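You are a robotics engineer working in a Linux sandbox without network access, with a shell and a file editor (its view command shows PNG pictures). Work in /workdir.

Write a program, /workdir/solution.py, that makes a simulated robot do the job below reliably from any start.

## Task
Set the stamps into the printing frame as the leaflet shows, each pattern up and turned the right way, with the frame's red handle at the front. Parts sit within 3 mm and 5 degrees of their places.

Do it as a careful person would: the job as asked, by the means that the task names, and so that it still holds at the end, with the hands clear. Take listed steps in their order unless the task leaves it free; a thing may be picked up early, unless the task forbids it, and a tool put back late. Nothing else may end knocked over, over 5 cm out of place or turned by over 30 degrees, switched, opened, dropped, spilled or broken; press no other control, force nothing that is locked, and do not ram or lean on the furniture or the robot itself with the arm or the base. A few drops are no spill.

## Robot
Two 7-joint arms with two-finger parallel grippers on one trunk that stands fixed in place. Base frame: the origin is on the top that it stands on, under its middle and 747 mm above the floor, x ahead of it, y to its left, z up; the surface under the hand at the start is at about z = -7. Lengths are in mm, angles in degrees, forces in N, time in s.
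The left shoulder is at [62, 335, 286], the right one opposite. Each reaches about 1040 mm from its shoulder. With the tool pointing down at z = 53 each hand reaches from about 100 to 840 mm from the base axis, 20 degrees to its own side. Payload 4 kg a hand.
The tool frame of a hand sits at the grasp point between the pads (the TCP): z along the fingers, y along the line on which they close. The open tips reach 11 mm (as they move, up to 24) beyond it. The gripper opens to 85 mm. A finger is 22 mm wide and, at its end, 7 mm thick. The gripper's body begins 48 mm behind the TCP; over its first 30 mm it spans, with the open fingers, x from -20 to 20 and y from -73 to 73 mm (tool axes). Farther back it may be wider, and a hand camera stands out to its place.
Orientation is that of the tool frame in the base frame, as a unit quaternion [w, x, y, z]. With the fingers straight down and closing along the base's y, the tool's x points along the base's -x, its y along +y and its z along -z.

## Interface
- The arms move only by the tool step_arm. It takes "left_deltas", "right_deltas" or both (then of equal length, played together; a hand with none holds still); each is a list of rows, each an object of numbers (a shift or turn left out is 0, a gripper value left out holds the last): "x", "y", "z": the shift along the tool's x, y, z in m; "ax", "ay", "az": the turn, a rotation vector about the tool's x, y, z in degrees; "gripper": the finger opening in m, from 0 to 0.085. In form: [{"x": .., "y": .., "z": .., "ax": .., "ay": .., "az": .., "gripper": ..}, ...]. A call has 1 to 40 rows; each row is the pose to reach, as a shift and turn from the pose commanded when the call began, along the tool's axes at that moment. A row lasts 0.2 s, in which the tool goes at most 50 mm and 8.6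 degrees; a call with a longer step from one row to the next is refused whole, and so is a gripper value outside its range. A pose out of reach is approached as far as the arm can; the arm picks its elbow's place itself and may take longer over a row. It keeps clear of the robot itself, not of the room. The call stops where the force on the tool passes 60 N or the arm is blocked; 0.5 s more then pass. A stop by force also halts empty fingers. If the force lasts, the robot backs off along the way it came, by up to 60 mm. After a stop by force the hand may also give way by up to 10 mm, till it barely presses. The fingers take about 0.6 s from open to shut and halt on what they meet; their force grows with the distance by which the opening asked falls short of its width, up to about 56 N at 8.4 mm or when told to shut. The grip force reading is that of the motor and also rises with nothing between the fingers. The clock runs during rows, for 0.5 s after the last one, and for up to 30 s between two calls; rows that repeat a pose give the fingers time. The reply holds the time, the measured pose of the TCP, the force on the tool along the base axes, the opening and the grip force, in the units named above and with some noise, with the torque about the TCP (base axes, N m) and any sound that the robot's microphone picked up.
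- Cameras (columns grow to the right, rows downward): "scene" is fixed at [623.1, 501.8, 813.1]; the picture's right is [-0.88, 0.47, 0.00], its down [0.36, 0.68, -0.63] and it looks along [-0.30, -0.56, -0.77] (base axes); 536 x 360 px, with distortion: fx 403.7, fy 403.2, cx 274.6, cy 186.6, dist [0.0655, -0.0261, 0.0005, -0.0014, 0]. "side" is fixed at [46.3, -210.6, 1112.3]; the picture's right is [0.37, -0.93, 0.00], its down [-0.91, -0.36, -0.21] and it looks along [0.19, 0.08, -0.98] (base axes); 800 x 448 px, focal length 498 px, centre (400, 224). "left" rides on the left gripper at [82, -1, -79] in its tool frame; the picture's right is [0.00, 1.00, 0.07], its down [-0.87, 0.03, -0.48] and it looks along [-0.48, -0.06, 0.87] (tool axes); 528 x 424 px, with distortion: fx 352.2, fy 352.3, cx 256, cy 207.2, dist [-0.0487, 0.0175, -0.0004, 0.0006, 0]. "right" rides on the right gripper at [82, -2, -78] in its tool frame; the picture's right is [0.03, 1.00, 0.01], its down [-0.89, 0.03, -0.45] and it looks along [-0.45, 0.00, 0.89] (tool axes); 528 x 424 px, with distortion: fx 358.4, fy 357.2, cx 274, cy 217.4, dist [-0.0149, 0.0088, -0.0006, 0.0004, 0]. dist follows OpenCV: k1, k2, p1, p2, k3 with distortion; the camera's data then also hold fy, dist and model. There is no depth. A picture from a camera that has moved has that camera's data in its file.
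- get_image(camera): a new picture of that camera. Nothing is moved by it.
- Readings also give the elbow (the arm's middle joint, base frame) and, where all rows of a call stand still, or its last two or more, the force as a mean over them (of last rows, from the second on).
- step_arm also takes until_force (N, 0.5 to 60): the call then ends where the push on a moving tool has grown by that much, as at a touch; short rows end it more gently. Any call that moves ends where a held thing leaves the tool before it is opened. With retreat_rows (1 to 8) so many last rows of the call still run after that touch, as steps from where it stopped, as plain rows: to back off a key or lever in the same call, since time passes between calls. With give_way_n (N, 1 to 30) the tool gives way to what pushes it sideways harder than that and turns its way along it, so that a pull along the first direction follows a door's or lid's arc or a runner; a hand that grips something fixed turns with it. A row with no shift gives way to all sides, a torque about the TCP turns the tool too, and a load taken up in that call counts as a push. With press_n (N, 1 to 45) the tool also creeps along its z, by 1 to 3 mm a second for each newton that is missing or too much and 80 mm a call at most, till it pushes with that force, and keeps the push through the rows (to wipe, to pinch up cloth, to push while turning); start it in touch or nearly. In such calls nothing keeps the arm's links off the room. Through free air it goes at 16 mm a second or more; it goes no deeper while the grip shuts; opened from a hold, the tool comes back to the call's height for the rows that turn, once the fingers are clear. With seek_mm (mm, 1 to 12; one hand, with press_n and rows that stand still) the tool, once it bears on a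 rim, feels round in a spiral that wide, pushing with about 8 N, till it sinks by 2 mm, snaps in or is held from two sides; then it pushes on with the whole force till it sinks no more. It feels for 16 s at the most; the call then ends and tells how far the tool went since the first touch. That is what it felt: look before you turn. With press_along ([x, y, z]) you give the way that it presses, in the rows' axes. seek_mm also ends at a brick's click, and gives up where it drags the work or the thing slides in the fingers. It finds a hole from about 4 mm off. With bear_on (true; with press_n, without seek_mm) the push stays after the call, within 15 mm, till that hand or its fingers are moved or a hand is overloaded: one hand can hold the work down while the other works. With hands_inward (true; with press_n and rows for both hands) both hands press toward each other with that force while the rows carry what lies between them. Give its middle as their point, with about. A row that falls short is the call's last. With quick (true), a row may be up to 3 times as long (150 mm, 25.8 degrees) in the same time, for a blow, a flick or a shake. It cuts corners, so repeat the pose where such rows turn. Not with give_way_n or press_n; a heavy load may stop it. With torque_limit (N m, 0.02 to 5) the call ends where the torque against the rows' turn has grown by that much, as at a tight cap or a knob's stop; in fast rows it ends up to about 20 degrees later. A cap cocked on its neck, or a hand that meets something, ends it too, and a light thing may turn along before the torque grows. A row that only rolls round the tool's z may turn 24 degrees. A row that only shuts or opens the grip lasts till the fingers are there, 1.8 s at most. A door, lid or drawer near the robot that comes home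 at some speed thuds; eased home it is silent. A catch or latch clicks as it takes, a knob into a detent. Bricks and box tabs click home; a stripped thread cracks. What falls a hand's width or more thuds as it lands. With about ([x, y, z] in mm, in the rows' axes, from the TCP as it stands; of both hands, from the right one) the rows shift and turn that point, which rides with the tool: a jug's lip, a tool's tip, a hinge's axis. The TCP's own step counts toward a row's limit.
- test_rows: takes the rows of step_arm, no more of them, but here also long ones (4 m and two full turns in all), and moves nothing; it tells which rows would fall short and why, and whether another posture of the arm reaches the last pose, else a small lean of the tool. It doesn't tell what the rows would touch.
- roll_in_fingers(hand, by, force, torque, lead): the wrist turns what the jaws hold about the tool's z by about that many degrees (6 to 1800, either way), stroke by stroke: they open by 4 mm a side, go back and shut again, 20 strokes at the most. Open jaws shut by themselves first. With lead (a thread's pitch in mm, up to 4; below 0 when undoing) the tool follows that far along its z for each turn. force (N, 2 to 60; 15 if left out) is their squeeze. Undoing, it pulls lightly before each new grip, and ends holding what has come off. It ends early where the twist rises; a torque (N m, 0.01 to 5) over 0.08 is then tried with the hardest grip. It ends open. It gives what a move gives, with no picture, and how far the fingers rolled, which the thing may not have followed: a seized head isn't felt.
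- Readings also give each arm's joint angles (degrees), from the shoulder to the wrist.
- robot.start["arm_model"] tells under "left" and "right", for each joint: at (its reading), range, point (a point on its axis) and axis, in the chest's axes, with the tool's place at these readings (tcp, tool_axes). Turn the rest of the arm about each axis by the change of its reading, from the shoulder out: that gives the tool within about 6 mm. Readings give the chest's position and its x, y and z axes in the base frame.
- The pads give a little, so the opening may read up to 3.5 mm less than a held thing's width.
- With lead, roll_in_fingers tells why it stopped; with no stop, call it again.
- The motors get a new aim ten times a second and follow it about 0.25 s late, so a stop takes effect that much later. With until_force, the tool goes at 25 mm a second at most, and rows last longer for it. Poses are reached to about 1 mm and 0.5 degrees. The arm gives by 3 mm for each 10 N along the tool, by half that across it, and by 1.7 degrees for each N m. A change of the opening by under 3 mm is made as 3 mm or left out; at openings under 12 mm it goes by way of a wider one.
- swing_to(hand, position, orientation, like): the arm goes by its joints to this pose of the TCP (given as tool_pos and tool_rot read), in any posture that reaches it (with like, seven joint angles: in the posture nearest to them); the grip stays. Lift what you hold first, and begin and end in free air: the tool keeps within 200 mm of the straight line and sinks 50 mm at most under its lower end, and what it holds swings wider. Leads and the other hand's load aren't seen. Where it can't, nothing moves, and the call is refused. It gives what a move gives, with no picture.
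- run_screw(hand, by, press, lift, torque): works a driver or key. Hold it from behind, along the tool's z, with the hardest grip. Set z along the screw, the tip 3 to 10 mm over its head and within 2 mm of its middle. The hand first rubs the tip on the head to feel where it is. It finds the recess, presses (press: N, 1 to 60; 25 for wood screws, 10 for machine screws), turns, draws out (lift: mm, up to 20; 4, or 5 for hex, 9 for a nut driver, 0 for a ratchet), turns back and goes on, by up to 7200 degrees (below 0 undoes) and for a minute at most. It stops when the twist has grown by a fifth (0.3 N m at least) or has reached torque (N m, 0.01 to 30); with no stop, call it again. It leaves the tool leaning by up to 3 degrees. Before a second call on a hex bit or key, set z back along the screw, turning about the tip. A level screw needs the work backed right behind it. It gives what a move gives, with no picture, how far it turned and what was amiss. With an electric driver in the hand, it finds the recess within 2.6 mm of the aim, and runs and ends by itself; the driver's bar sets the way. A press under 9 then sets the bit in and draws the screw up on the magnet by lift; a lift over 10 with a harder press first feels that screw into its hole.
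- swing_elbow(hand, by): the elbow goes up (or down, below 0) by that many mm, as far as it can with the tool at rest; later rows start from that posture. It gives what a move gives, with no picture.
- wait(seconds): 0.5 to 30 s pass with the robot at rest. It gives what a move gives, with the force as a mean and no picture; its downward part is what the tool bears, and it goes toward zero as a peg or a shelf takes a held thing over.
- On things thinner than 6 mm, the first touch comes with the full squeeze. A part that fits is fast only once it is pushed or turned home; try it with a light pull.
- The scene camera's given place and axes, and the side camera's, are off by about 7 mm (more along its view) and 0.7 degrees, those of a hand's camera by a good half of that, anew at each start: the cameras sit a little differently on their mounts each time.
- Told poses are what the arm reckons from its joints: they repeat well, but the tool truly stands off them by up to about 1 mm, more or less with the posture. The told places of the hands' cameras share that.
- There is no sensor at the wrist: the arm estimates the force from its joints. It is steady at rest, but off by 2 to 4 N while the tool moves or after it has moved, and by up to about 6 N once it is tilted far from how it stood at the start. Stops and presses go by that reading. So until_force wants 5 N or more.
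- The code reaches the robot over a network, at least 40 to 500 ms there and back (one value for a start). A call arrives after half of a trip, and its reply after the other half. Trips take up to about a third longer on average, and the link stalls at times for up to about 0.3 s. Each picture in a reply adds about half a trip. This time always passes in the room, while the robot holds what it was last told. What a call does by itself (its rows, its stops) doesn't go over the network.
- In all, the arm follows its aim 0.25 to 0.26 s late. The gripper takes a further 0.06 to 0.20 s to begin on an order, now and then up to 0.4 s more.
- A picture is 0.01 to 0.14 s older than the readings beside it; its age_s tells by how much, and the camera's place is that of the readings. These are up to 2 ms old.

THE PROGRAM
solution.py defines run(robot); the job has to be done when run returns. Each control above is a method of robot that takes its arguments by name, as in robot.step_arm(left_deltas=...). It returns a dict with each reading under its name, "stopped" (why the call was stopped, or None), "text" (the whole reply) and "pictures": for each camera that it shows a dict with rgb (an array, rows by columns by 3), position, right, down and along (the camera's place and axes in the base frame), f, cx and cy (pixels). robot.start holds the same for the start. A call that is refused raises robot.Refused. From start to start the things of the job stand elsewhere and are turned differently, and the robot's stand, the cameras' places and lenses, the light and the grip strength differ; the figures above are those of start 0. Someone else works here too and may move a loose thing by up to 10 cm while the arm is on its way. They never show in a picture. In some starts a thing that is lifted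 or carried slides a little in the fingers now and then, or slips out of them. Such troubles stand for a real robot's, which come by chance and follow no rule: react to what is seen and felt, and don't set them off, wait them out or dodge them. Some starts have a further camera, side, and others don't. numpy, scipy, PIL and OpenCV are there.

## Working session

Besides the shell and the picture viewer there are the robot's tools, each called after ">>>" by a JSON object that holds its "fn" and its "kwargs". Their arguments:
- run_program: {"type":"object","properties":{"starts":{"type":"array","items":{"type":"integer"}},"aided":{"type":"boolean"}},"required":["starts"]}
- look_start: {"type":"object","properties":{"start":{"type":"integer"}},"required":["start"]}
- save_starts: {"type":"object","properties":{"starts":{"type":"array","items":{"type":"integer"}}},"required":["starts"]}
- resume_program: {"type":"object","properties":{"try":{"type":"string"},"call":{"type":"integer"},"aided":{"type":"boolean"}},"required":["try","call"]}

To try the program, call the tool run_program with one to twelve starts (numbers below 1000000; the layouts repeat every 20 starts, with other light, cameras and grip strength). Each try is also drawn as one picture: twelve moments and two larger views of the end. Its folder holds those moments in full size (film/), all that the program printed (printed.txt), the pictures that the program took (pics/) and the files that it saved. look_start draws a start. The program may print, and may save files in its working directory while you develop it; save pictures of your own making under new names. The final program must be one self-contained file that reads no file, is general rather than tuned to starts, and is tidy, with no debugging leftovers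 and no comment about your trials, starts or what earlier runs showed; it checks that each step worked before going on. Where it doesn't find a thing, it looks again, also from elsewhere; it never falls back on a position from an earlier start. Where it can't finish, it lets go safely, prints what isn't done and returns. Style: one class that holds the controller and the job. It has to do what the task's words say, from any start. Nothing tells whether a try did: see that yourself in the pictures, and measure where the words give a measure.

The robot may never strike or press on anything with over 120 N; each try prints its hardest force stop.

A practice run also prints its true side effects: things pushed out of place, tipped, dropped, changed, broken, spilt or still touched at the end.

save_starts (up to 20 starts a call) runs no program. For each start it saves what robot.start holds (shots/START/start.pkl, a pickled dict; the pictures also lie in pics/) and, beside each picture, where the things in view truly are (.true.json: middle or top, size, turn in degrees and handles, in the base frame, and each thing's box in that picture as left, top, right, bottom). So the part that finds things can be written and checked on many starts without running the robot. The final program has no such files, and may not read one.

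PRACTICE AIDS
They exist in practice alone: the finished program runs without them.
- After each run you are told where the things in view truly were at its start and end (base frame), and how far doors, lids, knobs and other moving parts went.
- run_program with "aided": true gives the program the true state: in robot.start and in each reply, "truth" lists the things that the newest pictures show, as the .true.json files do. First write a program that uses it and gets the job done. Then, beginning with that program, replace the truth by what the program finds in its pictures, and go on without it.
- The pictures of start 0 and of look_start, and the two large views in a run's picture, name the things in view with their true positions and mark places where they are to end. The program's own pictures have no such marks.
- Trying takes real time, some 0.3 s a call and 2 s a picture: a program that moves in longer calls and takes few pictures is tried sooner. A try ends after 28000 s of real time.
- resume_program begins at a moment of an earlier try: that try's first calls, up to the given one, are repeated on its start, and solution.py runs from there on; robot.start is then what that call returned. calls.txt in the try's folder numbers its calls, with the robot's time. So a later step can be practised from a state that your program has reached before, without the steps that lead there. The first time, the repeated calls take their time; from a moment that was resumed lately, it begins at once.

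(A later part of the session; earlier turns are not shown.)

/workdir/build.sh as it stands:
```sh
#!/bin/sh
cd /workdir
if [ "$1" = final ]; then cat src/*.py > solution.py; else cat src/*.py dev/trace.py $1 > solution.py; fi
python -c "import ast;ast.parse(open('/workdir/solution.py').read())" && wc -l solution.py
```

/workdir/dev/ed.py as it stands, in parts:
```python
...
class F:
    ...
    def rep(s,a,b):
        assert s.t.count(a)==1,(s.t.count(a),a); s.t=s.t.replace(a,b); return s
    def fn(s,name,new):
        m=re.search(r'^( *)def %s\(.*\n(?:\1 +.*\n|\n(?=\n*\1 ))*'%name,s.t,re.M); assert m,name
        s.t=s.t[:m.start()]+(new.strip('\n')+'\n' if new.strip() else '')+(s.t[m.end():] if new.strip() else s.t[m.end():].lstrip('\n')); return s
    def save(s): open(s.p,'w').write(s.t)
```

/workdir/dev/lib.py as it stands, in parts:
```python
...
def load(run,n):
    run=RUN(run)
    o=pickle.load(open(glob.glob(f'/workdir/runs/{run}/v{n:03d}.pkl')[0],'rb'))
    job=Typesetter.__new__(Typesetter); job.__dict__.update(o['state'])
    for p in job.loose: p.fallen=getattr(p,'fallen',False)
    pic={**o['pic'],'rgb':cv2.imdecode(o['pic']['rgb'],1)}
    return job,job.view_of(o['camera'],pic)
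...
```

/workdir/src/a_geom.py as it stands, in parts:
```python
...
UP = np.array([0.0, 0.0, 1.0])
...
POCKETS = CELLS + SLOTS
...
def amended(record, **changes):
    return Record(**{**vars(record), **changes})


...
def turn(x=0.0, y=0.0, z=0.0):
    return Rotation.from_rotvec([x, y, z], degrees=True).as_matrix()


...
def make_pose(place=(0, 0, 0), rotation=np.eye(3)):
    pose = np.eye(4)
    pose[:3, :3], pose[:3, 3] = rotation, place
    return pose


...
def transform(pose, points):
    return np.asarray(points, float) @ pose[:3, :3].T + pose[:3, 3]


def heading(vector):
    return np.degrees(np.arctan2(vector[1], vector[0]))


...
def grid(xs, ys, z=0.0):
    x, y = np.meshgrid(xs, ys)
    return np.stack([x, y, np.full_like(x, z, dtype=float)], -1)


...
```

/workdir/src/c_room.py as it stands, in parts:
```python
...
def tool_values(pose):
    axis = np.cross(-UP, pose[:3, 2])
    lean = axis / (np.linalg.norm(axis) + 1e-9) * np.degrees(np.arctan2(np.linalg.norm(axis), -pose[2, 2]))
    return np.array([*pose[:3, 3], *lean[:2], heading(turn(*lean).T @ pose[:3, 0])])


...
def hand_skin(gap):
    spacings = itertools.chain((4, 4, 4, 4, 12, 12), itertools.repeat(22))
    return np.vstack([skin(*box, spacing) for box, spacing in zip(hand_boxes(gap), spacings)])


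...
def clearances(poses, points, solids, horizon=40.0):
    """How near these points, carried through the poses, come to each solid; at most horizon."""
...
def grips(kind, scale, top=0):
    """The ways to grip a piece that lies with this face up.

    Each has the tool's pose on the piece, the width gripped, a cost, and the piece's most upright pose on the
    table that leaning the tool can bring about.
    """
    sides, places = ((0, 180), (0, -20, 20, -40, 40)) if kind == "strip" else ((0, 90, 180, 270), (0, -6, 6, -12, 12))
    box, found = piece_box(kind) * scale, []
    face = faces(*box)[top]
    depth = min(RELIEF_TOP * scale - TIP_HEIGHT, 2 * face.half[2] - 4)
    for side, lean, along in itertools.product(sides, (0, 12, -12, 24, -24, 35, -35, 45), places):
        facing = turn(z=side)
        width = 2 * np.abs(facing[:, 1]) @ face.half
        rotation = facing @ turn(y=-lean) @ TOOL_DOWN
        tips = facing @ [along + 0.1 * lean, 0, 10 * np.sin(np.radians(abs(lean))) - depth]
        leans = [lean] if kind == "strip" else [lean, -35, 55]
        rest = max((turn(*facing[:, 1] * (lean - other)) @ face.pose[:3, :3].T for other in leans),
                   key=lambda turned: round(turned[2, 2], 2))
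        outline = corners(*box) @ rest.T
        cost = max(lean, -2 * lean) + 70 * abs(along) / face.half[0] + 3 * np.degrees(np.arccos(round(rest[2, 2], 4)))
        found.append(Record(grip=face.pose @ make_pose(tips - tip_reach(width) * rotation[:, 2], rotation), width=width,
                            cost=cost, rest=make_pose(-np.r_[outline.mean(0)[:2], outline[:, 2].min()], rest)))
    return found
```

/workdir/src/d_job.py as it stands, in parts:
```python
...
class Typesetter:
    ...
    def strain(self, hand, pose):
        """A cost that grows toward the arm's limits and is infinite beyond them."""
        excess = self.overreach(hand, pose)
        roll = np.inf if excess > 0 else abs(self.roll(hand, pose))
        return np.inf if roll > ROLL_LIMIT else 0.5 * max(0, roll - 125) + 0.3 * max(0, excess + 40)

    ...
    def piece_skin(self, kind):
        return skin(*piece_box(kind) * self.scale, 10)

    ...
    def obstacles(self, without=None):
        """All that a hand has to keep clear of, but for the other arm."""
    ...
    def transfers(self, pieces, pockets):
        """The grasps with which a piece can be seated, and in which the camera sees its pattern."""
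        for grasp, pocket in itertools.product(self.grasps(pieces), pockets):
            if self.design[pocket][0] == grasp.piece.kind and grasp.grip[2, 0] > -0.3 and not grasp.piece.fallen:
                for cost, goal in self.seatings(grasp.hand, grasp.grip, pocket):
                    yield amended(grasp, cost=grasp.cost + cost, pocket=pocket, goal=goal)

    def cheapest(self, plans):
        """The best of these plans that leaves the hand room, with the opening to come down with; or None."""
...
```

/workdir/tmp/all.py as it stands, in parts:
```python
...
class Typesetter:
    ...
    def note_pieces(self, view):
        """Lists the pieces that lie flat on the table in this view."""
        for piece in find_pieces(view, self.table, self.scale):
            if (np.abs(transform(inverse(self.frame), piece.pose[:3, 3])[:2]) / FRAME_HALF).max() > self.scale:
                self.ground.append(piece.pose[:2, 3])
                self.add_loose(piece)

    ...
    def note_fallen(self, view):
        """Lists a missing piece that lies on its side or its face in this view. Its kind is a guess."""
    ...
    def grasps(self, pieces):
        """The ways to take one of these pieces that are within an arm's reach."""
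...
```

```bash
cd /workdir && sed -n 421,830p src/d_job.py
```

```text
        for kind in list(self.missing())[:1]:
            fits = [fit_askew(view, kind, pose, self.scale, fallen=True) for rise in (0, 20, 40)
                    for pose in fallen_guesses(view, kind, self.table + rise, self.scale)]
            for piece in sorted(fits, key=lambda fit: -fit.score):
                if piece.good and piece.shown > 0.9 and self.bed(view, piece):
                    self.add_loose(piece)
                    break

    def note_seats(self, view, pockets):
        """Checks which of these pockets hold the right piece, rightly turned and fully down."""
        for pocket in pockets:
            kind, seat = self.design[pocket][0], self.seat_in(self.frame, pocket)
            fit = fit_piece(view, kind, seat, self.scale, (3, 3, 1.5, 0, 0, 3), sunk=True)
            miss = inverse(seat) @ fit.pose
            if fit.good and np.linalg.norm(miss[:3, 3]) < 3 and np.linalg.norm(turn_of(miss)) < 4:
                self.seated.add(pocket)
            elif in_sight(view, transform(seat, EDGES[kind][:, :3] * self.scale)).mean() > 0.6:
                self.seated.discard(pocket)

    def missing(self):
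        needed = Counter(kind for pocket, (kind, _) in enumerate(self.design) if pocket not in self.seated)
        return needed - Counter(piece.kind for piece in [*self.loose, self.held] if piece)

    def note_all(self, view):
        """Takes in all that a view shows; True if the frame is among it."""
        framed = (in_sight(view, transform(self.frame, FRAME_EDGES[:, :3] * self.scale)).mean() > 0.6
                  and self.track_frame(view, afield=True))
        self.note_seats(view, range(len(POCKETS)) if framed else ())
        self.note_pieces(view)
        self.note_strays(view)
        self.note_fallen(view)
        return framed

    def sweep(self, distance, side=None):
        """Views of the table round the frame, for as long as a piece is missing."""
        spots = transform(self.frame, [(270, 90, 0), (270, -130, 0), (0, -220, 0), (-270, -130, 0), (-270, 90, 0)])
        for spot in spots if self.lost_at is None else [self.lost_at, self.frame[:3, 3], *spots]:
            view = self.missing() and self.look_at(spot, distance, side=side, lean=28)
            if view:
                yield view

    def search(self):
        """Looks from more and more sides till every piece that is still needed is found."""
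        for distance, side in ((300, None), (280, 0), (380, 120), (300, -120)):
            for view in self.sweep(distance, side):
                self.note_all(view)

    # ------------------------------------------------------------ planning a transfer

    def above(self, pose, grip):
        """The tool's pose from which it goes straight down to a piece at this pose."""
        return shifted(pose @ grip, max(self.table + CARRY_HEIGHT - pose[2, 3], 35) * UP)

    def seatings(self, hand, grip, pocket):
        """Cost and pose for each way to seat a piece so gripped with the fingers over the rails."""
        seat, period = self.seat_in(self.frame, pocket), SYMMETRY[self.design[pocket][0]]
        for yaw in range(0, 360, period):
            pose = seat @ make_pose(rotation=turn(z=yaw))
            if abs((pose @ grip)[:3, 1] @ self.frame[:3, 1]) > 0.9:
                cost = max(self.strain(hand, pose @ grip), self.strain(hand, self.above(pose, grip)))
                if np.isfinite(cost) and not self.was_refused(hand, self.above(pose, grip)):
                    yield cost + 2 * np.linalg.norm((pose @ grip - self.tool(hand))[:3, 0]), pose

    def way_out(self, piece, grip):
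        """The tool's poses on a piece, with the tips just over it, and drawn back to where it is carried."""
        goal = piece.pose @ grip
        up = UP - goal[2, 1] * goal[:3, 1]
        tips = transform(goal, tip_reach(WIDE_OPEN / 2) * UP)[2] - 10 * np.hypot(*goal[:2, 2])
        over = shifted(goal, up * (transform(piece.pose, self.piece_corners(piece.kind))[:, 2].max() + 3 - tips))
        rise = max(self.table + CARRY_HEIGHT + TIP_HEIGHT - tips, 35) - (over - goal)[2, 3]
        return goal, over, shifted(over, rise * np.array([*-1.2 * goal[:2, 2], 1]))

    def grasps(self, pieces):
        """The ways to take one of these pieces that are within an arm's reach."""
        for piece in pieces:
            top = np.argmax([piece.pose[2] @ face.pose[:, 2] for face in block_faces(piece.kind)])
            for way in (way for way in grips(piece.kind, self.scale, top) if (piece.pose @ way.grip)[2, 2] < -0.5):
                at, over, hover = self.way_out(piece, way.grip)
                for hand in self.hands:
                    cost = way.cost + max(self.strain(hand, at), self.strain(hand, hover)) + 60 * abs(at[2, 1])
                    if np.isfinite(cost) and not self.was_refused(hand, hover):
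                        cost += 12 * (hand in self.parked) + 0.02 * apart(hover, self.tool(hand))
                        yield amended(way, piece=piece, hand=hand, at=at, over=over, hover=hover, pocket=None,
                                      goal=None, cost=cost - 15 * self.is_at(hand, hover, 15, 8))

    def transfers(self, pieces, pockets):
        """The grasps with which a piece can be seated, and in which the camera sees its pattern."""
        for grasp, pocket in itertools.product(self.grasps(pieces), pockets):
            if self.design[pocket][0] == grasp.piece.kind and grasp.grip[2, 0] > -0.3 and not grasp.piece.fallen:
                for cost, goal in self.seatings(grasp.hand, grasp.grip, pocket):
                    yield amended(grasp, cost=grasp.cost + cost, pocket=pocket, goal=goal)

    def cheapest(self, plans):
        """The best of these plans that leaves the hand room, with the opening to come down with; or None."""
        best = None
        for plan in sorted(plans, key=lambda plan: plan.cost):
            if best and best.cost <= plan.cost:
                break
            solids = self.obstacles(without=plan.piece)
            poses = [plan.at, plan.over, plan.hover]
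            eye = (plan.hover @ self.brackets[plan.hand])[:3, 3]
            sight = np.linspace(eye, transform(plan.piece.pose, self.piece_corners(plan.piece.kind)), 20).reshape(-1, 3)
            plan.cost += 100 * (clearances(np.eye(4), sight, MAST).min() < 0)
            ends = [] if plan.goal is None else [plan.goal @ plan.grip]
            if ends and clearances(ends, hand_skin(plan.width + 4), solids).min() < 0.3:
                continue
            for spare in (16, 10, 6):
                points = hand_skin(plan.width + spare)
                if clearances(poses, points, solids).min() > 1 + spare / 8:
                    plan.opening = plan.width + spare
                    plan.cost += 2 * (16 - spare) + 0.5 * (40 - clearances(poses + ends, points, self.room()).min())
                    best = plan if best is None or plan.cost < best.cost else best
                    break
        return best

    def suits(self, piece, pockets):
        return any(self.design[pocket][0] == piece.kind for pocket in pockets)

    def plan(self, pockets):
        """A transfer into one of these pockets, or a grasp that sets aside a piece that is awkward or in the way."""
        astray = [piece for piece in self.loose if piece.fallen or piece.pose[2, 3] > self.table + 6]
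        wanted = [piece for piece in self.loose if self.suits(piece, pockets)]
        beside = (piece for piece, other in itertools.product(self.loose, wanted) if piece is not other
                  and clearances(piece.pose, self.piece_skin(piece.kind), [self.piece_solid(other)])[0] < 20)
        return (self.cheapest(self.grasps(astray)) or self.cheapest(self.transfers(wanted, pockets))
                or self.cheapest(self.grasps(wanted)) or self.cheapest(self.grasps(beside)))

    # ------------------------------------------------------------ handling

    def look_again(self, hand, piece):
        """Measures a piece, and those round it, from where the hand is; returns the pieces so seen."""
        known = self.loose = [other for other in self.loose if other is not piece]
        view = self.look(hand)
        again = fit_piece(view, piece.kind, piece.pose, self.scale)
        if piece.fallen or abs(piece.pose[2, 3] - self.table) > 3 or not again.good:
            again = fit_askew(view, piece.kind, piece.pose, self.scale, piece.fallen)
        if again.good and (not again.fallen or self.bed(view, again)):
            self.add_loose(again)
        else:
            self.lost_at = self.face_of(piece)
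        self.note_pieces(view)
        return [seen for seen in self.loose if all(seen is not other for other in known)]

    def approach(self, pockets):
        """Brings a hand over a piece that a new picture shows there, and returns the plan for it."""
        fresh, searches = [], 0
        for _ in range(60):
            plan = self.plan(pockets)
            if plan is None and searches == 3:
                break
            if plan is None:
                searches, self.refused = searches + 1, []
                self.loose = [piece for piece in self.loose if not self.suits(piece, pockets)]
                self.search()
            elif any(plan.piece is piece for piece in fresh) and self.is_at(plan.hand, plan.hover, 15, 8):
                return plan
            elif self.travel(plan.hand, plan.hover, plan.opening, [plan.at]):
                fresh = self.look_again(plan.hand, plan.piece)
        raise RuntimeError("the next piece can't be found or can't be reached")

    def clasp(self, hand, width):
        """Shuts the fingers; True if they meet something of this width. If not, they open again."""
        opening = self.gap(hand)
        self.set_gap(hand, max(width - 12, 0))
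        caught = abs(self.gap(hand) - width) < 4
        if not caught:
            self.set_gap(hand, opening)
        return caught

    def pick(self, plan):
        """Takes the piece and lifts it; False if the fingers didn't get it."""
        hand, piece = plan.hand, plan.piece
        self.straight(hand, plan.over, gap=plan.opening)
        if apart(self.tool(hand), plan.over) > (plan.opening - plan.width) / 7:
            self.straight(hand, plan.over)
        self.straight(hand, plan.at, 5, until_force=12)
        if self.is_at(hand, plan.at, 3, 2) and self.clasp(hand, plan.width):
            self.held = amended(plan, kind=piece.kind, fallen=piece.fallen)
            self.loose = [other for other in self.loose if other is not piece]
        else:
            self.refused.append((hand, plan.hover))
        lifted = shifted(plan.over, TIP_HEIGHT * UP)
        self.play(hand, [*line(self.tool(hand), lifted, 20), *line(lifted, plan.hover, 30)])
        return self.holds(hand)

    def still_held(self, hand):
        if self.holds(hand) and self.gap(hand) < self.held.width - 5:
            self.held, self.lost_at = None, np.array([*self.tool(hand)[:2, 3], self.frame[2, 3]])
        return self.holds(hand)

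    def check_grip(self, view):
        """Measures how the piece lies in the fingers, between which it can slide and tip."""
        kind, pose = self.held.kind, view.tool @ inverse(self.held.grip)
        across = np.round(np.abs(self.held.grip[:3, 1]))
        freedom = np.r_[np.where(across, 0.7, 3), np.where(across, 4, 0.3)]
        fit = fit_piece(view, kind, pose, self.scale, freedom)
        if fit.quality < 0.8 or not fit.good:
            steps = lattice(np.r_[11 * (1 - across), 21 * across], np.r_[11 * (1 - across), 7 * across].astype(int))
            pose = search_edges(view, EDGES[kind], pose, self.scale, steps, 0.6)
            fit = max(fit, fit_piece(view, kind, pose, self.scale, freedom), key=lambda fit: fit.score)
        if fit.quality > 0.62 and fit.likeness > 0.5:
            self.held.grip = inverse(fit.pose) @ view.tool
            return True
        return False

    def release(self, hand):
        """Lets go and rises; returns the pose in which the piece was left."""
        grip, pose = self.held.grip, self.tool(hand) @ inverse(self.held.grip)
        self.set_gap(hand, self.held.width + 6)
        self.held = None
        self.straight(hand, self.above(pose, grip))
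        return pose

    def corner_first(self, goal, pocket, signs):
        """Tool poses that dip one corner of the piece into the pocket, lay it against two walls and right it."""
        half = half_size(self.held.kind) * self.scale
        tilts = signs * ((2.1, 15) if self.held.kind == "strip" else (7.5, 7.5))
        rim = self.frame @ make_pose((*np.multiply(POCKETS[pocket], self.scale) + signs * half, 0))
        from_corner = inverse(shifted(rim, -POCKET_DEPTH * self.scale * UP)) @ goal
        return np.array([rim @ make_pose((*signs * (x, y), z), turn(-tilts[1] * across, tilts[0] * along)) @ from_corner
                         for x, y, z, along, across in CORNER_FIRST])

    def way_in(self, hand, goal, pocket, attempt):
        """By the corner that suits the arm and nudges the frame back to where it stood; by others in later attempts."""
        points, solids = hand_skin(self.held.width), self.obstacles()
        drift = transform(inverse(self.frame), self.home[:3, 3])[:2] + 9 * attempt * rectangle(1, 1)[attempt % 4]
        ways = []
        for signs in rectangle(1, 1):
            poses = self.corner_first(goal, pocket, signs)
            cost = (self.strain(hand, poses[4]) + 100 * (clearances(poses, points, solids).min() < 0)
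                    - clearances(poses, points, self.room(), 15).min() - signs @ np.clip(drift, -5, 5))
            ways.append((cost, np.concatenate([line(self.tool(hand), poses[0], 20), poses[1:]])))
        ways.sort(key=lambda way: way[0])
        return next((poses for _, poses in ways if "fall short" not in self.rehearse(hand, poses)), None)

    def lower_onto(self, hand, goal):
        """Sinks till the held piece bears on something; True if that is at the goal's height."""
        for _ in range(2):
            depth = self.tool(hand)[2, 3] - goal[2, 3]
            self.straight(hand, shifted(self.tool(hand), -(depth + 2) * UP), 2.5 + depth / 15, until_force=10)
            if self.tool(hand)[2, 3] < goal[2, 3] + 2.5:
                return True
        return False

    def insert(self, hand, pocket):
        """Seats the held piece; False if it is still in the hand or lost."""
        for attempt in range(5):
            _, seat = min(self.seatings(hand, self.held.grip, pocket), key=lambda way: way[0], default=(0, None))
            if seat is None:
                break
            arrived = self.travel(hand, self.above(seat, self.held.grip), None, [seat @ self.held.grip])
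            if not self.still_held(hand):
                break
            if not arrived:
                continue
            view, in_frame = self.look(hand), inverse(self.frame) @ seat
            if not self.check_grip(view):
                break
            if attempt == 3 or not self.track_frame(self.past_load(view)):
                self.survey_frame()
                continue
            goal = self.frame @ in_frame @ self.held.grip
            if apart(goal, self.tool(hand)) > 6:
                continue
            way = self.way_in(hand, goal, pocket, attempt)
            if way is None:
                self.refused.append((hand, self.above(seat, self.held.grip)))
            elif self.play(hand, way, until_force=22) and self.lower_onto(hand, goal):
                self.release(hand)
                return True
            self.straight(hand, self.above(seat, self.held.grip))
        return False

    def meetings(self, giver, taker):
        """Poses for the held strip, each with a grip, in which the other hand can take it from the pattern's side."""
        held, found = self.held, []
        roll = turn(x=np.copysign(45, -held.grip[1, 2]))
        fist = [solid(held.grip, *box) for box in hand_boxes(held.width + 10)]
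        ways = [amended(way, grip=shifted(way.grip, (held.grip[0, 3] + along, 0, 0)))
                for way in grips(held.kind, self.scale) if way.cost == 0 for along in (-55, 55)]
        ways = [way for way in ways if abs(way.grip[0, 3]) < 75 and clearances(way.grip, hand_skin(45), fist).min() > 6]
        for way, x, y, yaw in itertools.product(ways, (220, 300, 380), (-180, -90, 0, 90, 180), range(0, 360, 30)):
            pose = make_pose((x, y, self.table + CARRY_HEIGHT + 12), turn(z=yaw) @ roll)
            tools = {giver: pose @ held.grip, taker: pose @ way.grip}
            if tools["right"][1, 2] - tools["left"][1, 2] > 1:
                cost = sum(self.strain(hand, tool) + abs(self.roll(hand, tool)) / 5 for hand, tool in tools.items())
                found.append((cost + apart(pose, self.tool(giver)) / 20, pose, way, tools))
        for cost, pose, way, tools in sorted(found, key=lambda meeting: meeting[0]):
            if np.isfinite(cost) and all(self.has_room(hand, tool, 45, 5) for hand, tool in tools.items()):
                yield pose, way

    def hand_over(self, giver):
        """Rights a strip that lay on its side by passing it to the other hand."""
        taker, back = OTHER_HAND[giver], make_pose(-60 * UP)
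        for pose, way in itertools.islice(self.meetings(giver, taker), 0, 24, 3):
            goal = pose @ way.grip
            if (self.still_held(giver) and self.travel(giver, pose @ self.held.grip) and self.still_held(giver)
                    and self.follow_route(taker, goal @ back, 45, [goal])):
                if self.straight(taker, goal, 5, until_force=12) and self.clasp(taker, way.width):
                    self.set_gap(giver, self.held.width + 10)
                    self.held = amended(way, hand=taker, kind=self.held.kind, fallen=False)
                    self.straight(giver, self.tool(giver) @ back)
                    return
                self.straight(taker, goal @ back)

    def resting_places(self, hand):
        """Free places on the table for the held piece; first those from which it can be taken to its pocket."""
        held, solids, fingers = self.held, self.obstacles(), hand_skin(self.held.width + 8)
        pocket = min(set(range(len(POCKETS))) - self.seated, key=lambda pocket: self.design[pocket][0] != held.kind)
        outline = transform(held.rest, self.piece_skin(held.kind)) * [1, 1, 0] + 23 * UP
        ground = cv2.convexHull(np.array(self.ground, np.float32))
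        spots = grid(*(np.arange(axis.min(), axis.max(), 25) for axis in ground[:, 0].T), self.table).reshape(-1, 3)
        spots = [spot for spot in spots if cv2.pointPolygonTest(ground, spot[:2], False) > 0]
        spots.sort(key=lambda spot: np.linalg.norm(spot - self.tool(hand)[:3, 3]))
        yaw, makeshift = tool_values(self.tool(hand))[5] - tool_values(held.rest @ held.grip)[5], []
        for spot, change in itertools.product(spots, (0, 45, -45, 90, -90, 135, -135, 180)):
            piece = Record(kind=held.kind, pose=make_pose(spot, turn(z=yaw + change)), fallen=False)
            pose, room = piece.pose @ held.rest, clearances(piece.pose, outline, solids).min()
            tool = pose @ held.grip
            if room > 8 and self.strain(hand, tool) < 25 and clearances(tool, fingers, solids).min() > 2:
                onward = room > 22 and self.cheapest(self.transfers([piece], [pocket]))
                if onward and onward.cost < 50:
                    yield pose
                else:
                    makeshift.append(pose)
        yield from makeshift

    def set_aside(self, hand):
        """Sets the held piece on the table, to be taken anew; False if it isn't known how it lies."""
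        held = self.held
        for pose in itertools.islice(self.resting_places(hand), 12):
            if self.travel(hand, self.above(pose, held.grip), None, [pose @ held.grip]):
                if not self.still_held(hand):
                    return False
                measured = not held.fallen and self.check_grip(self.look(hand))
                self.straight(hand, shifted(pose @ held.grip, 35 * UP))
                if self.lower_onto(hand, pose @ held.grip) or not measured:
                    self.lost_at = self.release(hand)[:3, 3]
                    if not held.fallen:
                        self.loose.append(Record(kind=held.kind, pose=pose, fallen=False))
                    return not held.fallen
                self.straight(hand, self.above(pose, held.grip))
        raise RuntimeError("there is no free place to set a piece down")

    def deliver(self, plan):
        """Takes the held piece to its pocket, or else to a free place; False if it isn't known where it ended."""
        if plan.piece.kind == "strip" and abs(plan.grip[2, 1]) > 0.5:
            self.hand_over(plan.hand)
        if plan.pocket is None or not self.insert(plan.hand, plan.pocket):
            return any(self.still_held(hand) and self.set_aside(hand) for hand in HANDS)
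        view = self.look(plan.hand)
        self.seated.add(plan.pocket)
        self.track_frame(view)
        self.note_seats(view, [plan.pocket])
        if plan.pocket not in self.seated:
            self.lost_at = self.seat_in(self.frame, plan.pocket)[:3, 3]
        return plan.pocket in self.seated

    def fill(self, pockets):
        """One attempt to get a piece into one of these pockets."""
        plan = self.approach(pockets)
        if self.pick(plan) and not (self.still_held(plan.hand) and self.deliver(plan)):
            self.search()

    def work(self):
        self.locate_frame()
        if not any(self.measure() for _ in range(3)):
            raise RuntimeError("the frame couldn't be measured")
        self.study_leaflet()
        for view in self.sweep(340):
            self.note_pieces(view)
        for _ in range(3 * len(POCKETS)):
            self.fill(next(set(step) - self.seated for step in STEPS if set(step) - self.seated))
            if len(self.seated) == len(POCKETS):
                self.survey_frame()
                if len(self.seated) == len(POCKETS):
                    return
        raise RuntimeError("too many attempts have failed")

    def withdraw(self):
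        """Sets down what is still held, right where it is, and takes both hands away."""
        if self.held:
            hand = self.held.hand
            for _ in range(6):
                if not self.straight(hand, shifted(self.tool(hand), -80 * UP), 5, until_force=10):
                    break
            self.release(hand)
        for hand in HANDS:
            self.park(hand)

    def run(self):
        for task in (self.work, self.withdraw):
            try:
                task()
            except (RuntimeError, self.robot.Refused) as reason:
                print(f"Stopped: {reason}.")
        undone = [name for pocket, name in enumerate(POCKET_NAMES) if pocket not in self.seated]
        print(f"Not set: {'; '.join(undone)}." if undone else "All stamps and both strips are set in the frame.")


def run(robot):
    Typesetter(robot).run()
```

```bash
cd /workdir && cat dev/trace.py; cat dev/x_drop2.py; cat dev/t23.py; cat dev/lib.py; cat dev/ed.py; cat dev/show.sh
```

```text
# ================= development tracing (not part of the final program)
import time as _time, pickle as _pickle, traceback as _tb
np.set_printoptions(precision=2, suppress=True, linewidth=200)
def log(*a):
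    with open('log.txt', 'a') as f: f.write(' '.join(str(x) for x in a) + '\n')
def _p(pose): return '(%.1f %.1f %.1f | %.1f t%.0f)' % (*pose[:3, 3], heading(pose[:, 0]), np.degrees(np.arccos(min(1, abs(pose[2, 2])))))
def _d(m): return '[%s]' % ' '.join('%.1f' % v for v in np.r_[m[:3, 3], turn_of(m)])
class _Count:
    def __init__(s, r): s._r, s.n = r, 0
    def __getattr__(s, k):
        v = getattr(s._r, k)
        if k in ('start', 'Refused'): return v
        def call(**a):
            s.n += 1; return v(**a)
        return call
class Traced(Typesetter):
    n = 0
    def play(self, hand, poses, gap=None, **o):
        r = super().play(hand, poses, gap, **o); R = self.readings; t = self.tool(hand)
        e = t @ inverse(poses[-1]); e[:3, 3] = t[:3, 3] - poses[-1][:3, 3]
        log('   play #%d t=%.0f' % (self.robot.n, R['t']), hand[0], len(poses), _p(poses[-1]), 'e', _d(e), 'F', R[hand + '_contact_force'], 'gap', R[hand + '_finger_gap'], 'j7', R[hand + '_joint angles'][6], o or '', R['stopped'] or '', [l for l in R['text'].split('\n') if 'sound' in l.lower() or 'heard' in l.lower()] or '')
        return r
    def rehearse(self, hand, poses, gap=None):
        r = super().rehearse(hand, poses, gap)
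        if 'fall short' in r: log('   UNREACH', hand, len(poses), _p(poses[-1]), r[:170])
        return r
    def follow_route(self, hand, goal, gap=None, onward=()):
        t = _time.time(); r = super().follow_route(hand, goal, gap, onward)
        if not r: log('  NOROUTE', hand, _p(goal), '%.1fs' % (_time.time() - t))
        return r
    def raise_elbow(self, hand):
        R = self.readings; a = self.tool(hand); super().raise_elbow(hand); Q = self.readings
        if R is not Q: log('   elbow t=%.0f' % Q['t'], np.round(R[hand + '_elbow']), np.round(Q[hand + '_elbow']), 'j7', Q[hand + '_joint angles'][6], Q['stopped'] or '')
    def state(self):
        return {k: v for k, v in vars(self).items() if k not in ('robot', 'readings')} | {'calls': self.robot.n, 'readings': {k: v for k, v in self.readings.items() if k != 'pictures'}}
    def look(self, camera):
        reply = self.robot.get_image(camera=camera); pic = reply['pictures'][camera]; self.n += 1
        with open('v%03d.pkl' % self.n, 'wb') as f:
            _pickle.dump(dict(camera=camera, pic={**pic, 'rgb': cv2.imencode('.png', pic['rgb'])[1]}, state=self.state(), truth=reply.get('truth')), f)
        log('  look', self.n, camera, '#%d' % self.robot.n)
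        return self.view_of(camera, pic)
    def measure(self):
        r = super().measure(); log('MEASURE' if r else 'MEASUREBAD', self.hands, '%.2f %.4f' % (self.table, self.scale), _p(self.frame), [_d(m) for m in self.mounts.values()]); return r
    def feel_frame(self, hand):
        r = super().feel_frame(hand); log('felt %.2f' % r); return r
    def study_leaflet(self):
        super().study_leaflet(); log('leaflet', _p(self.leaflet), 'in frame', _p(inverse(self.frame) @ self.leaflet), ' '.join('%s%d' % (k[:2], y) for k, y in self.design))
    def search(self, *a, **k):
        log('search' if k.get('thorough') is False else 'SEARCH', dict(self.missing())); r = super().search(*a, **k); log('searched', dict(self.missing()), len(self.loose)); return r
    def plan(self, pockets):
        t = _time.time(); p = super().plan(pockets)
        log(' plan', *((p.piece.kind, _p(p.piece.pose), p.hand, 'pocket', p.pocket, 'cost %.0f' % p.cost, 'spare %.0f' % (p.opening - p.width), _p(p.grip)) if p else [None]), '%.1fs' % (_time.time() - t)); return p
    def fit_frame(self, view, *a, **k):
        f = super().fit_frame(view, *a, **k)
        log(*(('  frame q %.2f n %d' % (f.quality, len(f.points)), _d(inverse(self.frame) @ f.pose)) if f else ['  NOFRAME'])); return f
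    def check_grip(self, view):
        g = self.held.grip; r = super().check_grip(view)
        f = fit_piece(view, self.held.kind, view.tool @ inverse(self.held.grip), self.scale, (.01,) * 6); m = g @ inverse(self.held.grip)
        log(('  grip' if np.linalg.norm(m[:3, 3]) < 3 and np.linalg.norm(turn_of(m)) < 3 else '  SLID') if r else '  GRIPBAD', 'q %.2f l %.2f' % (f.quality, f.likeness), _d(m)); return r
    def still_held(self, hand):
        h = self.held; r = super().still_held(hand)
        if h and not r: log('DROPPED', h.kind, _p(self.tool(hand)))
        return r
    def pick(self, plan):
        r = super().pick(plan); log('pick' if r else 'PICKFAIL', plan.piece.kind); return r
    def way_in(self, *a):
        log('WAYIN'); return super().way_in(*a)
    def insert(self, hand, pocket):
        r = super().insert(hand, pocket); log('insert' if r else 'INSERTFAIL', pocket, 'held', bool(self.held)); return r
    def set_aside(self, hand, *a):
        log('ASIDE'); return super().set_aside(hand, *a)
    def note_strays(self, view):
        k = list(self.loose); t = _time.time(); super().note_strays(view)
        for p in self.loose:
            if all(p is not q for q in k): log('STRAY', p.kind, _p(p.pose), 'up %.2f q %.2f l %.2f' % (p.pose[2, 2], p.quality, p.likeness), '%.1fs' % (_time.time() - t))
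    def note_fallen(self, view):
        k = list(self.loose); t = _time.time(); super().note_fallen(view)
        for p in self.loose:
            if all(p is not q for q in k): log('FALLEN', p.kind, _p(p.pose), 'up %.2f q %.2f l %.2f' % (p.pose[2, 2], p.quality, p.likeness), '%.1fs' % (_time.time() - t))
    def look_again(self, hand, piece):
        r = super().look_again(hand, piece)
        if all(apart(p.pose, piece.pose) > 20 for p in r): log('NOTTHERE', piece.kind, piece.fallen)
        return r
    def hand_over(self, giver):
        super().hand_over(giver); log('HANDOVER' if self.holds(OTHER_HAND[giver]) else 'HANDOVERBAD')
    def note_seats(self, view, pockets):
        super().note_seats(view, pockets)
        for pocket in pockets:
            seat = self.seat_in(self.frame, pocket); f = fit_piece(view, self.design[pocket][0], seat, self.scale, (3, 3, 1.5, 0, 0, 3), sunk=True)
            log(('seat' if len(pockets) == 1 else 'final') if pocket in self.seated else 'SEATBAD' if len(pockets) == 1 else 'empty', pocket, 'q %.2f l %.2f' % (f.quality, f.likeness), _d(inverse(seat) @ f.pose))
_calibrate = calibrate
def calibrate(*a):
    r = _calibrate(*a); log('  calib error %.2f' % r.error); return r
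def run(robot):
    t = _time.time(); job = Traced(_Count(robot))
    try: job.run()
    except Exception: print(_tb.format_exc()); log(_tb.format_exc())
    words = Counter(l.split()[0] for l in open('log.txt') if l.split() and l.split()[0].isupper())
    print('seated', len(job.seated), 'real %.0f' % (_time.time() - t), 'pics', job.n, ' '.join('%s:%d' % w for w in words.items()))
class Clumsy(Traced):
    drops = 0
    def insert(self, hand, pocket):
        strip = self.held.kind == 'strip'
        if pocket not in self.done and (strip or self.rng.random() < self.rate):
            self.done.add(pocket)
            _, seat = min(self.seatings(hand, self.held.grip, pocket), key=lambda w: w[0])
            path = next(self.routes(hand, self.above(seat, self.held.grip), None), None)
            if path is not None and len(path) < 38:
                out = [(np.abs(transform(inverse(self.frame), p[:3, 3])[:2]) - FRAME_HALF).max() for p in path]
                near = [i for i, o in enumerate(out) if o < (70 if strip else 25)]
                k = max(0, (near[0] if self.rng.random() < .5 else self.rng.choice(near)) - 1); rows = self.rows(hand, path[:k + 4], None)
                for r in rows[hand + '_deltas'][k:]: r['gripper'] = (self.held.width + 8) / 1000
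                self.readings = self.robot.step_arm(**rows)
                self.straight(hand, shifted(self.tool(hand), 25 * UP)); self.set_gap(hand, 5)
                if not self.still_held(hand): return False
        return super().insert(hand, pocket)
def run(robot):
    t = _time.time(); job = Clumsy(_Count(robot)); job.done = set(); job.rate = 0.5; job.rng = np.random.default_rng(int(abs(robot.start['left_tool_pos'][0]) * 10))
    try: job.run()
    except Exception: print(_tb.format_exc()[-700:]); log(_tb.format_exc())
    words = Counter(l.split()[0] for l in open('log.txt') if l.split() and l.split()[0].isupper())
    print('seated', len(job.seated), 'real %.0f' % (_time.time() - t), 'pics', job.n, ' '.join('%s:%d' % w for w in words.items()))
import sys; sys.path.insert(0,'/workdir/dev')
from t20 import *
for r,n in (('17.0',23),('17.0',24),('17.7',20),('17.15',21),('17.10',23)):
  for kind in ('dot','strip'):
    job,v=load(r,n); job.loose=[]; job.note_pieces(v); job.missing=lambda:Counter({kind:1}); t=time.time(); job.note_fallen(v)
    F=[p for p in job.loose if p.fallen]
    if not F: print(r,n,kind,'none'); continue
    p=F[0]; t1=time.time(); pl=job.cheapest(job.grasps([p])); c=transform(p.pose,[0,0,12.5*job.scale])
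    print(r,n,kind,'up %.2f'%p.pose[2,2],c,min((c-x['centre'] for x in truth(r)),key=np.linalg.norm),'%.1fs %.1fs'%(t1-t,time.time()-t1),pl and (pl.hand,round(pl.cost),tool_values(pl.at),round(pl.rest[2,2],2),round(pl.width)))
    if pl:
        job.held=amended(pl,kind=kind,fallen=True); t=time.time()
        if kind=='strip': pose,way=next(job.meetings(pl.hand,OTHER_HAND[pl.hand])); print('   ',tool_values(pose@pl.grip),tool_values(pose@way.grip),time.time()-t)
        else: pose=next(job.resting_places(pl.hand)); print('   ',tool_values(pose@pl.grip),pose[2],time.time()-t)
import pickle,json,glob,time,sys
src=''.join(open(f).read() for f in sorted(glob.glob('/workdir/src/*.py')))
exec(compile(src,'/workdir/tmp/all.py','exec')); open('/workdir/tmp/all.py','w').write(src)
np.set_printoptions(precision=2,suppress=True,linewidth=170)
def quatR(q): return Rotation.from_quat([q[1],q[2],q[3],q[0]]).as_matrix()
def startview(s,h):
    d=pickle.load(open(f'/workdir/shots/{s}/start.pkl','rb'))
    v=make_view(d['pictures'][h]); tool=make_pose(d[h+'_tool_pos'],quatR(d[h+'_tool_rot']))
    return v,inverse(tool)@v.told
def loadview(f,s,gap=85):
    o=pickle.load(open(f,'rb')); h=list(o['pictures'])[0]
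    v=make_view(o['pictures'][h]); v.hand=h; v.mount=startview(s,h)[1]; v.tool=v.told@inverse(v.mount)
    if 'last' in o: gap=o['last'][h+'_finger_gap']
    return hiding(v,[transform(v.tool,corners(*b)) for b in hand_boxes(gap)[:6]],8)
def draw(v,items,z=2):
    im=cv2.resize((v.rgb*(0.55+0.45*v.free[...,None]))[:,:,::-1].clip(0,255).astype(np.uint8),None,fx=z,fy=z,interpolation=cv2.INTER_CUBIC)
    for fit,scale,label in items:
        if len(fit.points):
            for p in project(v,transform(fit.pose,fit.points*scale)): cv2.circle(im,tuple(np.round((p+.5)*z-.5).astype(int)),1 if z>1.5 else 0,(0,255,0),-1)
        cv2.putText(im,label,tuple((project(v,fit.pose[:3,3])*z).astype(int)),0,.4,(0,255,255),1)
    return im
def sheet(ims,n,name):
    ims=ims+[np.zeros_like(ims[0])]*(-len(ims)%n)
    cv2.imwrite(name,np.vstack([np.hstack(ims[i:i+n]) for i in range(0,len(ims),n)]))
def load(run,n):
    run=RUN(run)
    o=pickle.load(open(glob.glob(f'/workdir/runs/{run}/v{n:03d}.pkl')[0],'rb'))
    job=Typesetter.__new__(Typesetter); job.__dict__.update(o['state'])
    for p in job.loose: p.fallen=getattr(p,'fallen',False)
    pic={**o['pic'],'rgb':cv2.imdecode(o['pic']['rgb'],1)}
    return job,job.view_of(o['camera'],pic)
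def count(run): return len(glob.glob(f'/workdir/runs/{RUN(run)}/v*.pkl'))
def dd(m): return np.r_[m[:3,3],turn_of(m)]
def RUN(r):
    r=str(r).split('.'); return '%03d_start%s'%(int(r[0]),r[1] if len(r)>1 else '*')
import re
class F:
    def __init__(s,p): s.p='/workdir/'+p; s.t=open(s.p).read()
    def rep(s,a,b):
        assert s.t.count(a)==1,(s.t.count(a),a); s.t=s.t.replace(a,b); return s
    def fn(s,name,new):
        m=re.search(r'^( *)def %s\(.*\n(?:\1 +.*\n|\n(?=\n*\1 ))*'%name,s.t,re.M); assert m,name
        s.t=s.t[:m.start()]+(new.strip('\n')+'\n' if new.strip() else '')+(s.t[m.end():] if new.strip() else s.t[m.end():].lstrip('\n')); return s
    def save(s): open(s.p,'w').write(s.t)
#!/bin/sh
# usage: show.sh run start pattern [width]
grep -nE "$3" /workdir/runs/$(printf %03d $1)_start$2/log.txt | sed -e "s/{'until_force': \([0-9]*\)}/uf\1/" -e 's/array//g' -e 's/the force on the tool changed.*/touch/' -e 's/(1 is at the shoulder)//' -e 's/hand would fall short//' -e 's/: row [0-9, ]*(/ (/' -e 's/  */ /g' | cut -c1-${4:-190}
```

```bash
cd /workdir/dev && cat t20.py | head -20; cat > /tmp/e1.py <<'EOF'
from ed import *
F('src/c_room.py').rep("[lean, -35, 55]","[lean, -35, 45]").save()
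F('src/d_job.py').fn('resting_places','''
    def free_places(self, hand):
        """Where this hand can set the held piece on the known part of the table, the nearest places first."""
        held, solids, fingers = self.held, self.obstacles(), hand_skin(self.held.width + 8)
        outline = np.vstack([transform(pose, self.piece_skin(held.kind)) for pose in (held.rest, np.eye(4))])
        outline[:, 2] = 23
        ground = cv2.convexHull(np.array(self.ground, np.float32))
        spots = grid(*(np.arange(axis.min(), axis.max(), 25) for axis in ground[:, 0].T), self.table).reshape(-1, 3)
        spots = [spot for spot in spots if cv2.pointPolygonTest(ground, spot[:2], False) > 0
                 and clearances(make_pose(spot), 23 * UP[None], solids).min() > 16]
        spots.sort(key=lambda spot: np.linalg.norm(spot - self.tool(hand)[:3, 3]))
        yaw = tool_values(self.tool(hand))[5] - tool_values(held.rest @ held.grip)[5]
        for spot, change in itertools.product(spots, (0, 45, -45, 90, -90, 135, -135, 180)):
            pose = make_pose(spot, turn(z=yaw + change))
            tool = pose @ held.rest @ held.grip
            room = self.strain(hand, tool) < 25 and clearances(pose, outline, solids).min()
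            if room > 8 and clearances(tool, fingers, solids).min() > 2:
                yield Record(kind=held.kind, pose=pose, fallen=False, room=room)

    def resting_places(self, hand):
        """Poses in which to let the held piece go; first those from which it can be taken to its pocket."""
        kind, makeshift = self.held.kind, []
        pocket = min(set(range(len(POCKETS))) - self.seated, key=lambda pocket: self.design[pocket][0] != kind)
        for place in self.free_places(hand):
            worth_a_plan = place.room > 22 and sum(other.room > 22 for other in makeshift) < 80
            onward = worth_a_plan and self.cheapest(self.transfers([place], [pocket]))
            if onward and onward.cost < 50:
                yield place.pose @ self.held.rest
            else:
                makeshift.append(place)
        yield from (place.pose @ self.held.rest for place in sorted(makeshift, key=lambda place: -place.room))
''').save()
EOF
python /tmp/e1.py 2>&1 || PYTHONPATH=. python /tmp/e1.py; OMP_NUM_THREADS=1 timeout 550 python t23.py
```

```text
import sys; sys.path.insert(0,'/workdir/dev')
from lib import *
from multiprocessing import Pool
cv2.setNumThreads(1)
def truth(r):
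    T={}
    for n in range(count(r)-5,count(r)+1):
        t=pickle.load(open(f'/workdir/runs/{RUN(r)}/v{n:03d}.pkl','rb'))['truth']
        for x in (t['things'] if isinstance(t,dict) else t):
            if 'stamp' in x['name']: T[tuple(x['centre'])]=x
    return list(T.values())
def one(a):
    r,n=a; job,v=load(r,n); out=[]; t=time.time()
    for kind in ('dot','strip'):
        for rise in (0,22):
            for g in fallen_guesses(v,kind,job.table+rise,job.scale):
                out.append((kind,g,fit_fallen(v,kind,g,job.scale)))
    return a,out,time.time()-t
if __name__=='__main__':
    A=[(f'17.{s}',n) for s in (0,1,4,7,10,15) for n in range(count(f'17.{s}')-5,count(f'17.{s}')+1)]
Traceback (most recent call last):
  File "/tmp/e1.py", line 1, in <module>
    from ed import *
ModuleNotFoundError: No module named 'ed'
17.0 23 dot up -1.00 [345.73 -49.97  28.84] [-0.27  0.03  0.84] 3.3s 0.1s ('right', 348, array([345.8 , -61.79,  49.65,  44.94,   0.42,  90.92]), np.float64(-0.17), 34)
    [394.77  99.93  27.07  24.75  24.75 -45.  ] [-0.    0.98 -0.17 13.87] 64.24492573738098
17.0 23 strip up 0.03 [436.26 122.82  19.13] [106.26  -8.18  14.13] 1.7s 0.0s ('right', 274, array([436.27, 124.25,  39.36,  -4.3 ,  -0.87,  74.75]), np.float64(0.0), 25)
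    [377.17  85.1   84.69  38.97 -22.5  150.  ] [439.76  83.51  85.91 -38.97  22.5  -30.  ] 0.05264782905578613
17.0 24 dot up -0.02 [ 325.76 -160.48   10.46] [0.76 0.52 0.46] 3.5s 0.1s ('right', 86, array([ 324.75, -173.14,   36.27,   46.05,   -3.09,   87.15]), np.float64(0.98), 34)
    [ 406.56 -235.41   23.93   35.      0.07  -89.89] [ 0.   -0.17  0.98 -4.36] 0.2074718475341797
17.0 24 strip up -0.01 [ 387.52 -191.63   21.04] [42.52 15.37 16.04] 3.9s 0.0s ('right', 284, array([ 386.89, -189.64,   43.11,   -7.41,   -0.96,  -85.31]), np.float64(0.0), 25)
    [379.89  82.26  85.79  45.   -10.61 154.99] [443.03  81.62  85.91 -38.97  22.5  -30.  ] 0.048332929611206055
17.7 20 dot up 0.05 [307.46 -81.16  42.08] [-1.54  2.84  9.08] 3.6s 0.1s ('left', 144, array([299.76, -89.77,  67.83,  32.58, -14.76, -84.87]), np.float64(0.98), 37)
    [154.13 253.19  23.41  44.83  -3.96  84.96] [ 0.   -0.17  0.98 -3.72] 0.18440461158752441
17.7 20 strip up 0.28 [258.35 -88.12  31.09] [-50.65  -4.12  -1.91] 2.2s 0.0s ('right', 302, array([253.76, -68.28,  50.22,   0.41, -16.41,  88.24]), np.float64(0.0), 27)
    [280.49 186.21  85.25  38.97 -22.5  150.  ] [342.43 183.49  86.28 -38.97  22.5  -30.  ] 0.0325319766998291
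17.15 21 dot up -0.02 [226.62 131.9   10.86] [-0.38 -0.1  -0.14] 3.7s 0.1s ('right', 145, array([229.44, 142.05,  38.06, -34.6 ,   9.6 ,  74.5 ]), np.float64(0.98), 34)
    [ 258.62 -352.13   22.78   44.61   -5.93   82.43] [ 0.   -0.17  0.98 -3.63] 0.1412653923034668
17.15 21 strip none
17.10 23 dot up 0.00 [393.14 -66.18  40.36] [-7.86  3.82  8.36] 3.7s 0.1s ('right', 104, array([380.02, -70.8 ,  65.12,   3.77, -46.84, -17.06]), np.float64(0.98), 36)
    [ 340.01 -151.39   26.27   -9.06  -33.81  165.  ] [ 0.   -0.17  0.98 -2.31] 0.21674370765686035
17.10 23 strip none
```

```bash
cd /workdir/dev && cat > t24.py <<'EOF'
from t20 import *
import cProfile,pstats
job,v=load('17.0',23); kind='dot'; job.loose=[]; job.note_pieces(v); job.missing=lambda:Counter({kind:1}); job.note_fallen(v)
p=[p for p in job.loose if p.fallen][0]; pl=job.cheapest(job.grasps([p])); job.held=amended(pl,kind=kind,fallen=True)
t=time.time(); P=list(job.free_places(pl.hand)); print(len(P),sum(p.room>22 for p in P),time.time()-t)
for p in [p for p in P if p.room>22][:12]:
    t=time.time(); o=job.cheapest(job.transfers([p],[7])); print(p.pose[:3,3],heading(p.pose[:,0]),p.room,o and (o.cost,o.hand),time.time()-t)
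print(job.design[7],job.frame,len(job.refused))
EOF
OMP_NUM_THREADS=1 python t24.py
```

```text
764 693 1.0064682960510254
[381.51 113.19  -7.35] -135.0 23.0 None 0.735154390335083
[381.51 113.19  -7.35] 1.4210854715202004e-14 23.0 None 0.8700683116912842
[381.51 113.19  -7.35] 45.000000000000014 23.0 None 0.6766529083251953
[381.51 113.19  -7.35] 90.00000000000001 23.0 None 0.8694055080413818
[406.51 113.19  -7.35] 1.4210854715202004e-14 23.0 None 0.8805727958679199
[406.51 113.19  -7.35] 45.000000000000014 23.0 None 0.7286069393157959
[406.51 113.19  -7.35] 90.00000000000001 23.0 None 0.9061625003814697
[356.51 113.19  -7.35] -89.99999999999999 23.0 None 0.9295980930328369
[356.51 113.19  -7.35] -44.999999999999986 23.0 None 0.7528088092803955
[356.51 113.19  -7.35] -135.0 23.0 None 0.6880166530609131
[356.51 113.19  -7.35] 1.4210854715202004e-14 23.0 None 0.9247229099273682
[356.51 113.19  -7.35] 45.000000000000014 23.0 None 0.6864104270935059
('dot', 0) [[ -0.06   1.    -0.   372.1 ]
 [ -1.    -0.06  -0.   -41.65]
 [ -0.     0.     1.    16.04]
 [  0.     0.     0.     1.  ]] 1
```

```bash
cd /workdir && sed -i 's/for other in makeshift) < 80/for other in makeshift) < 50/' src/d_job.py && ./build.sh dev/x_drop2.py
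```

```text
1797 solution.py
```

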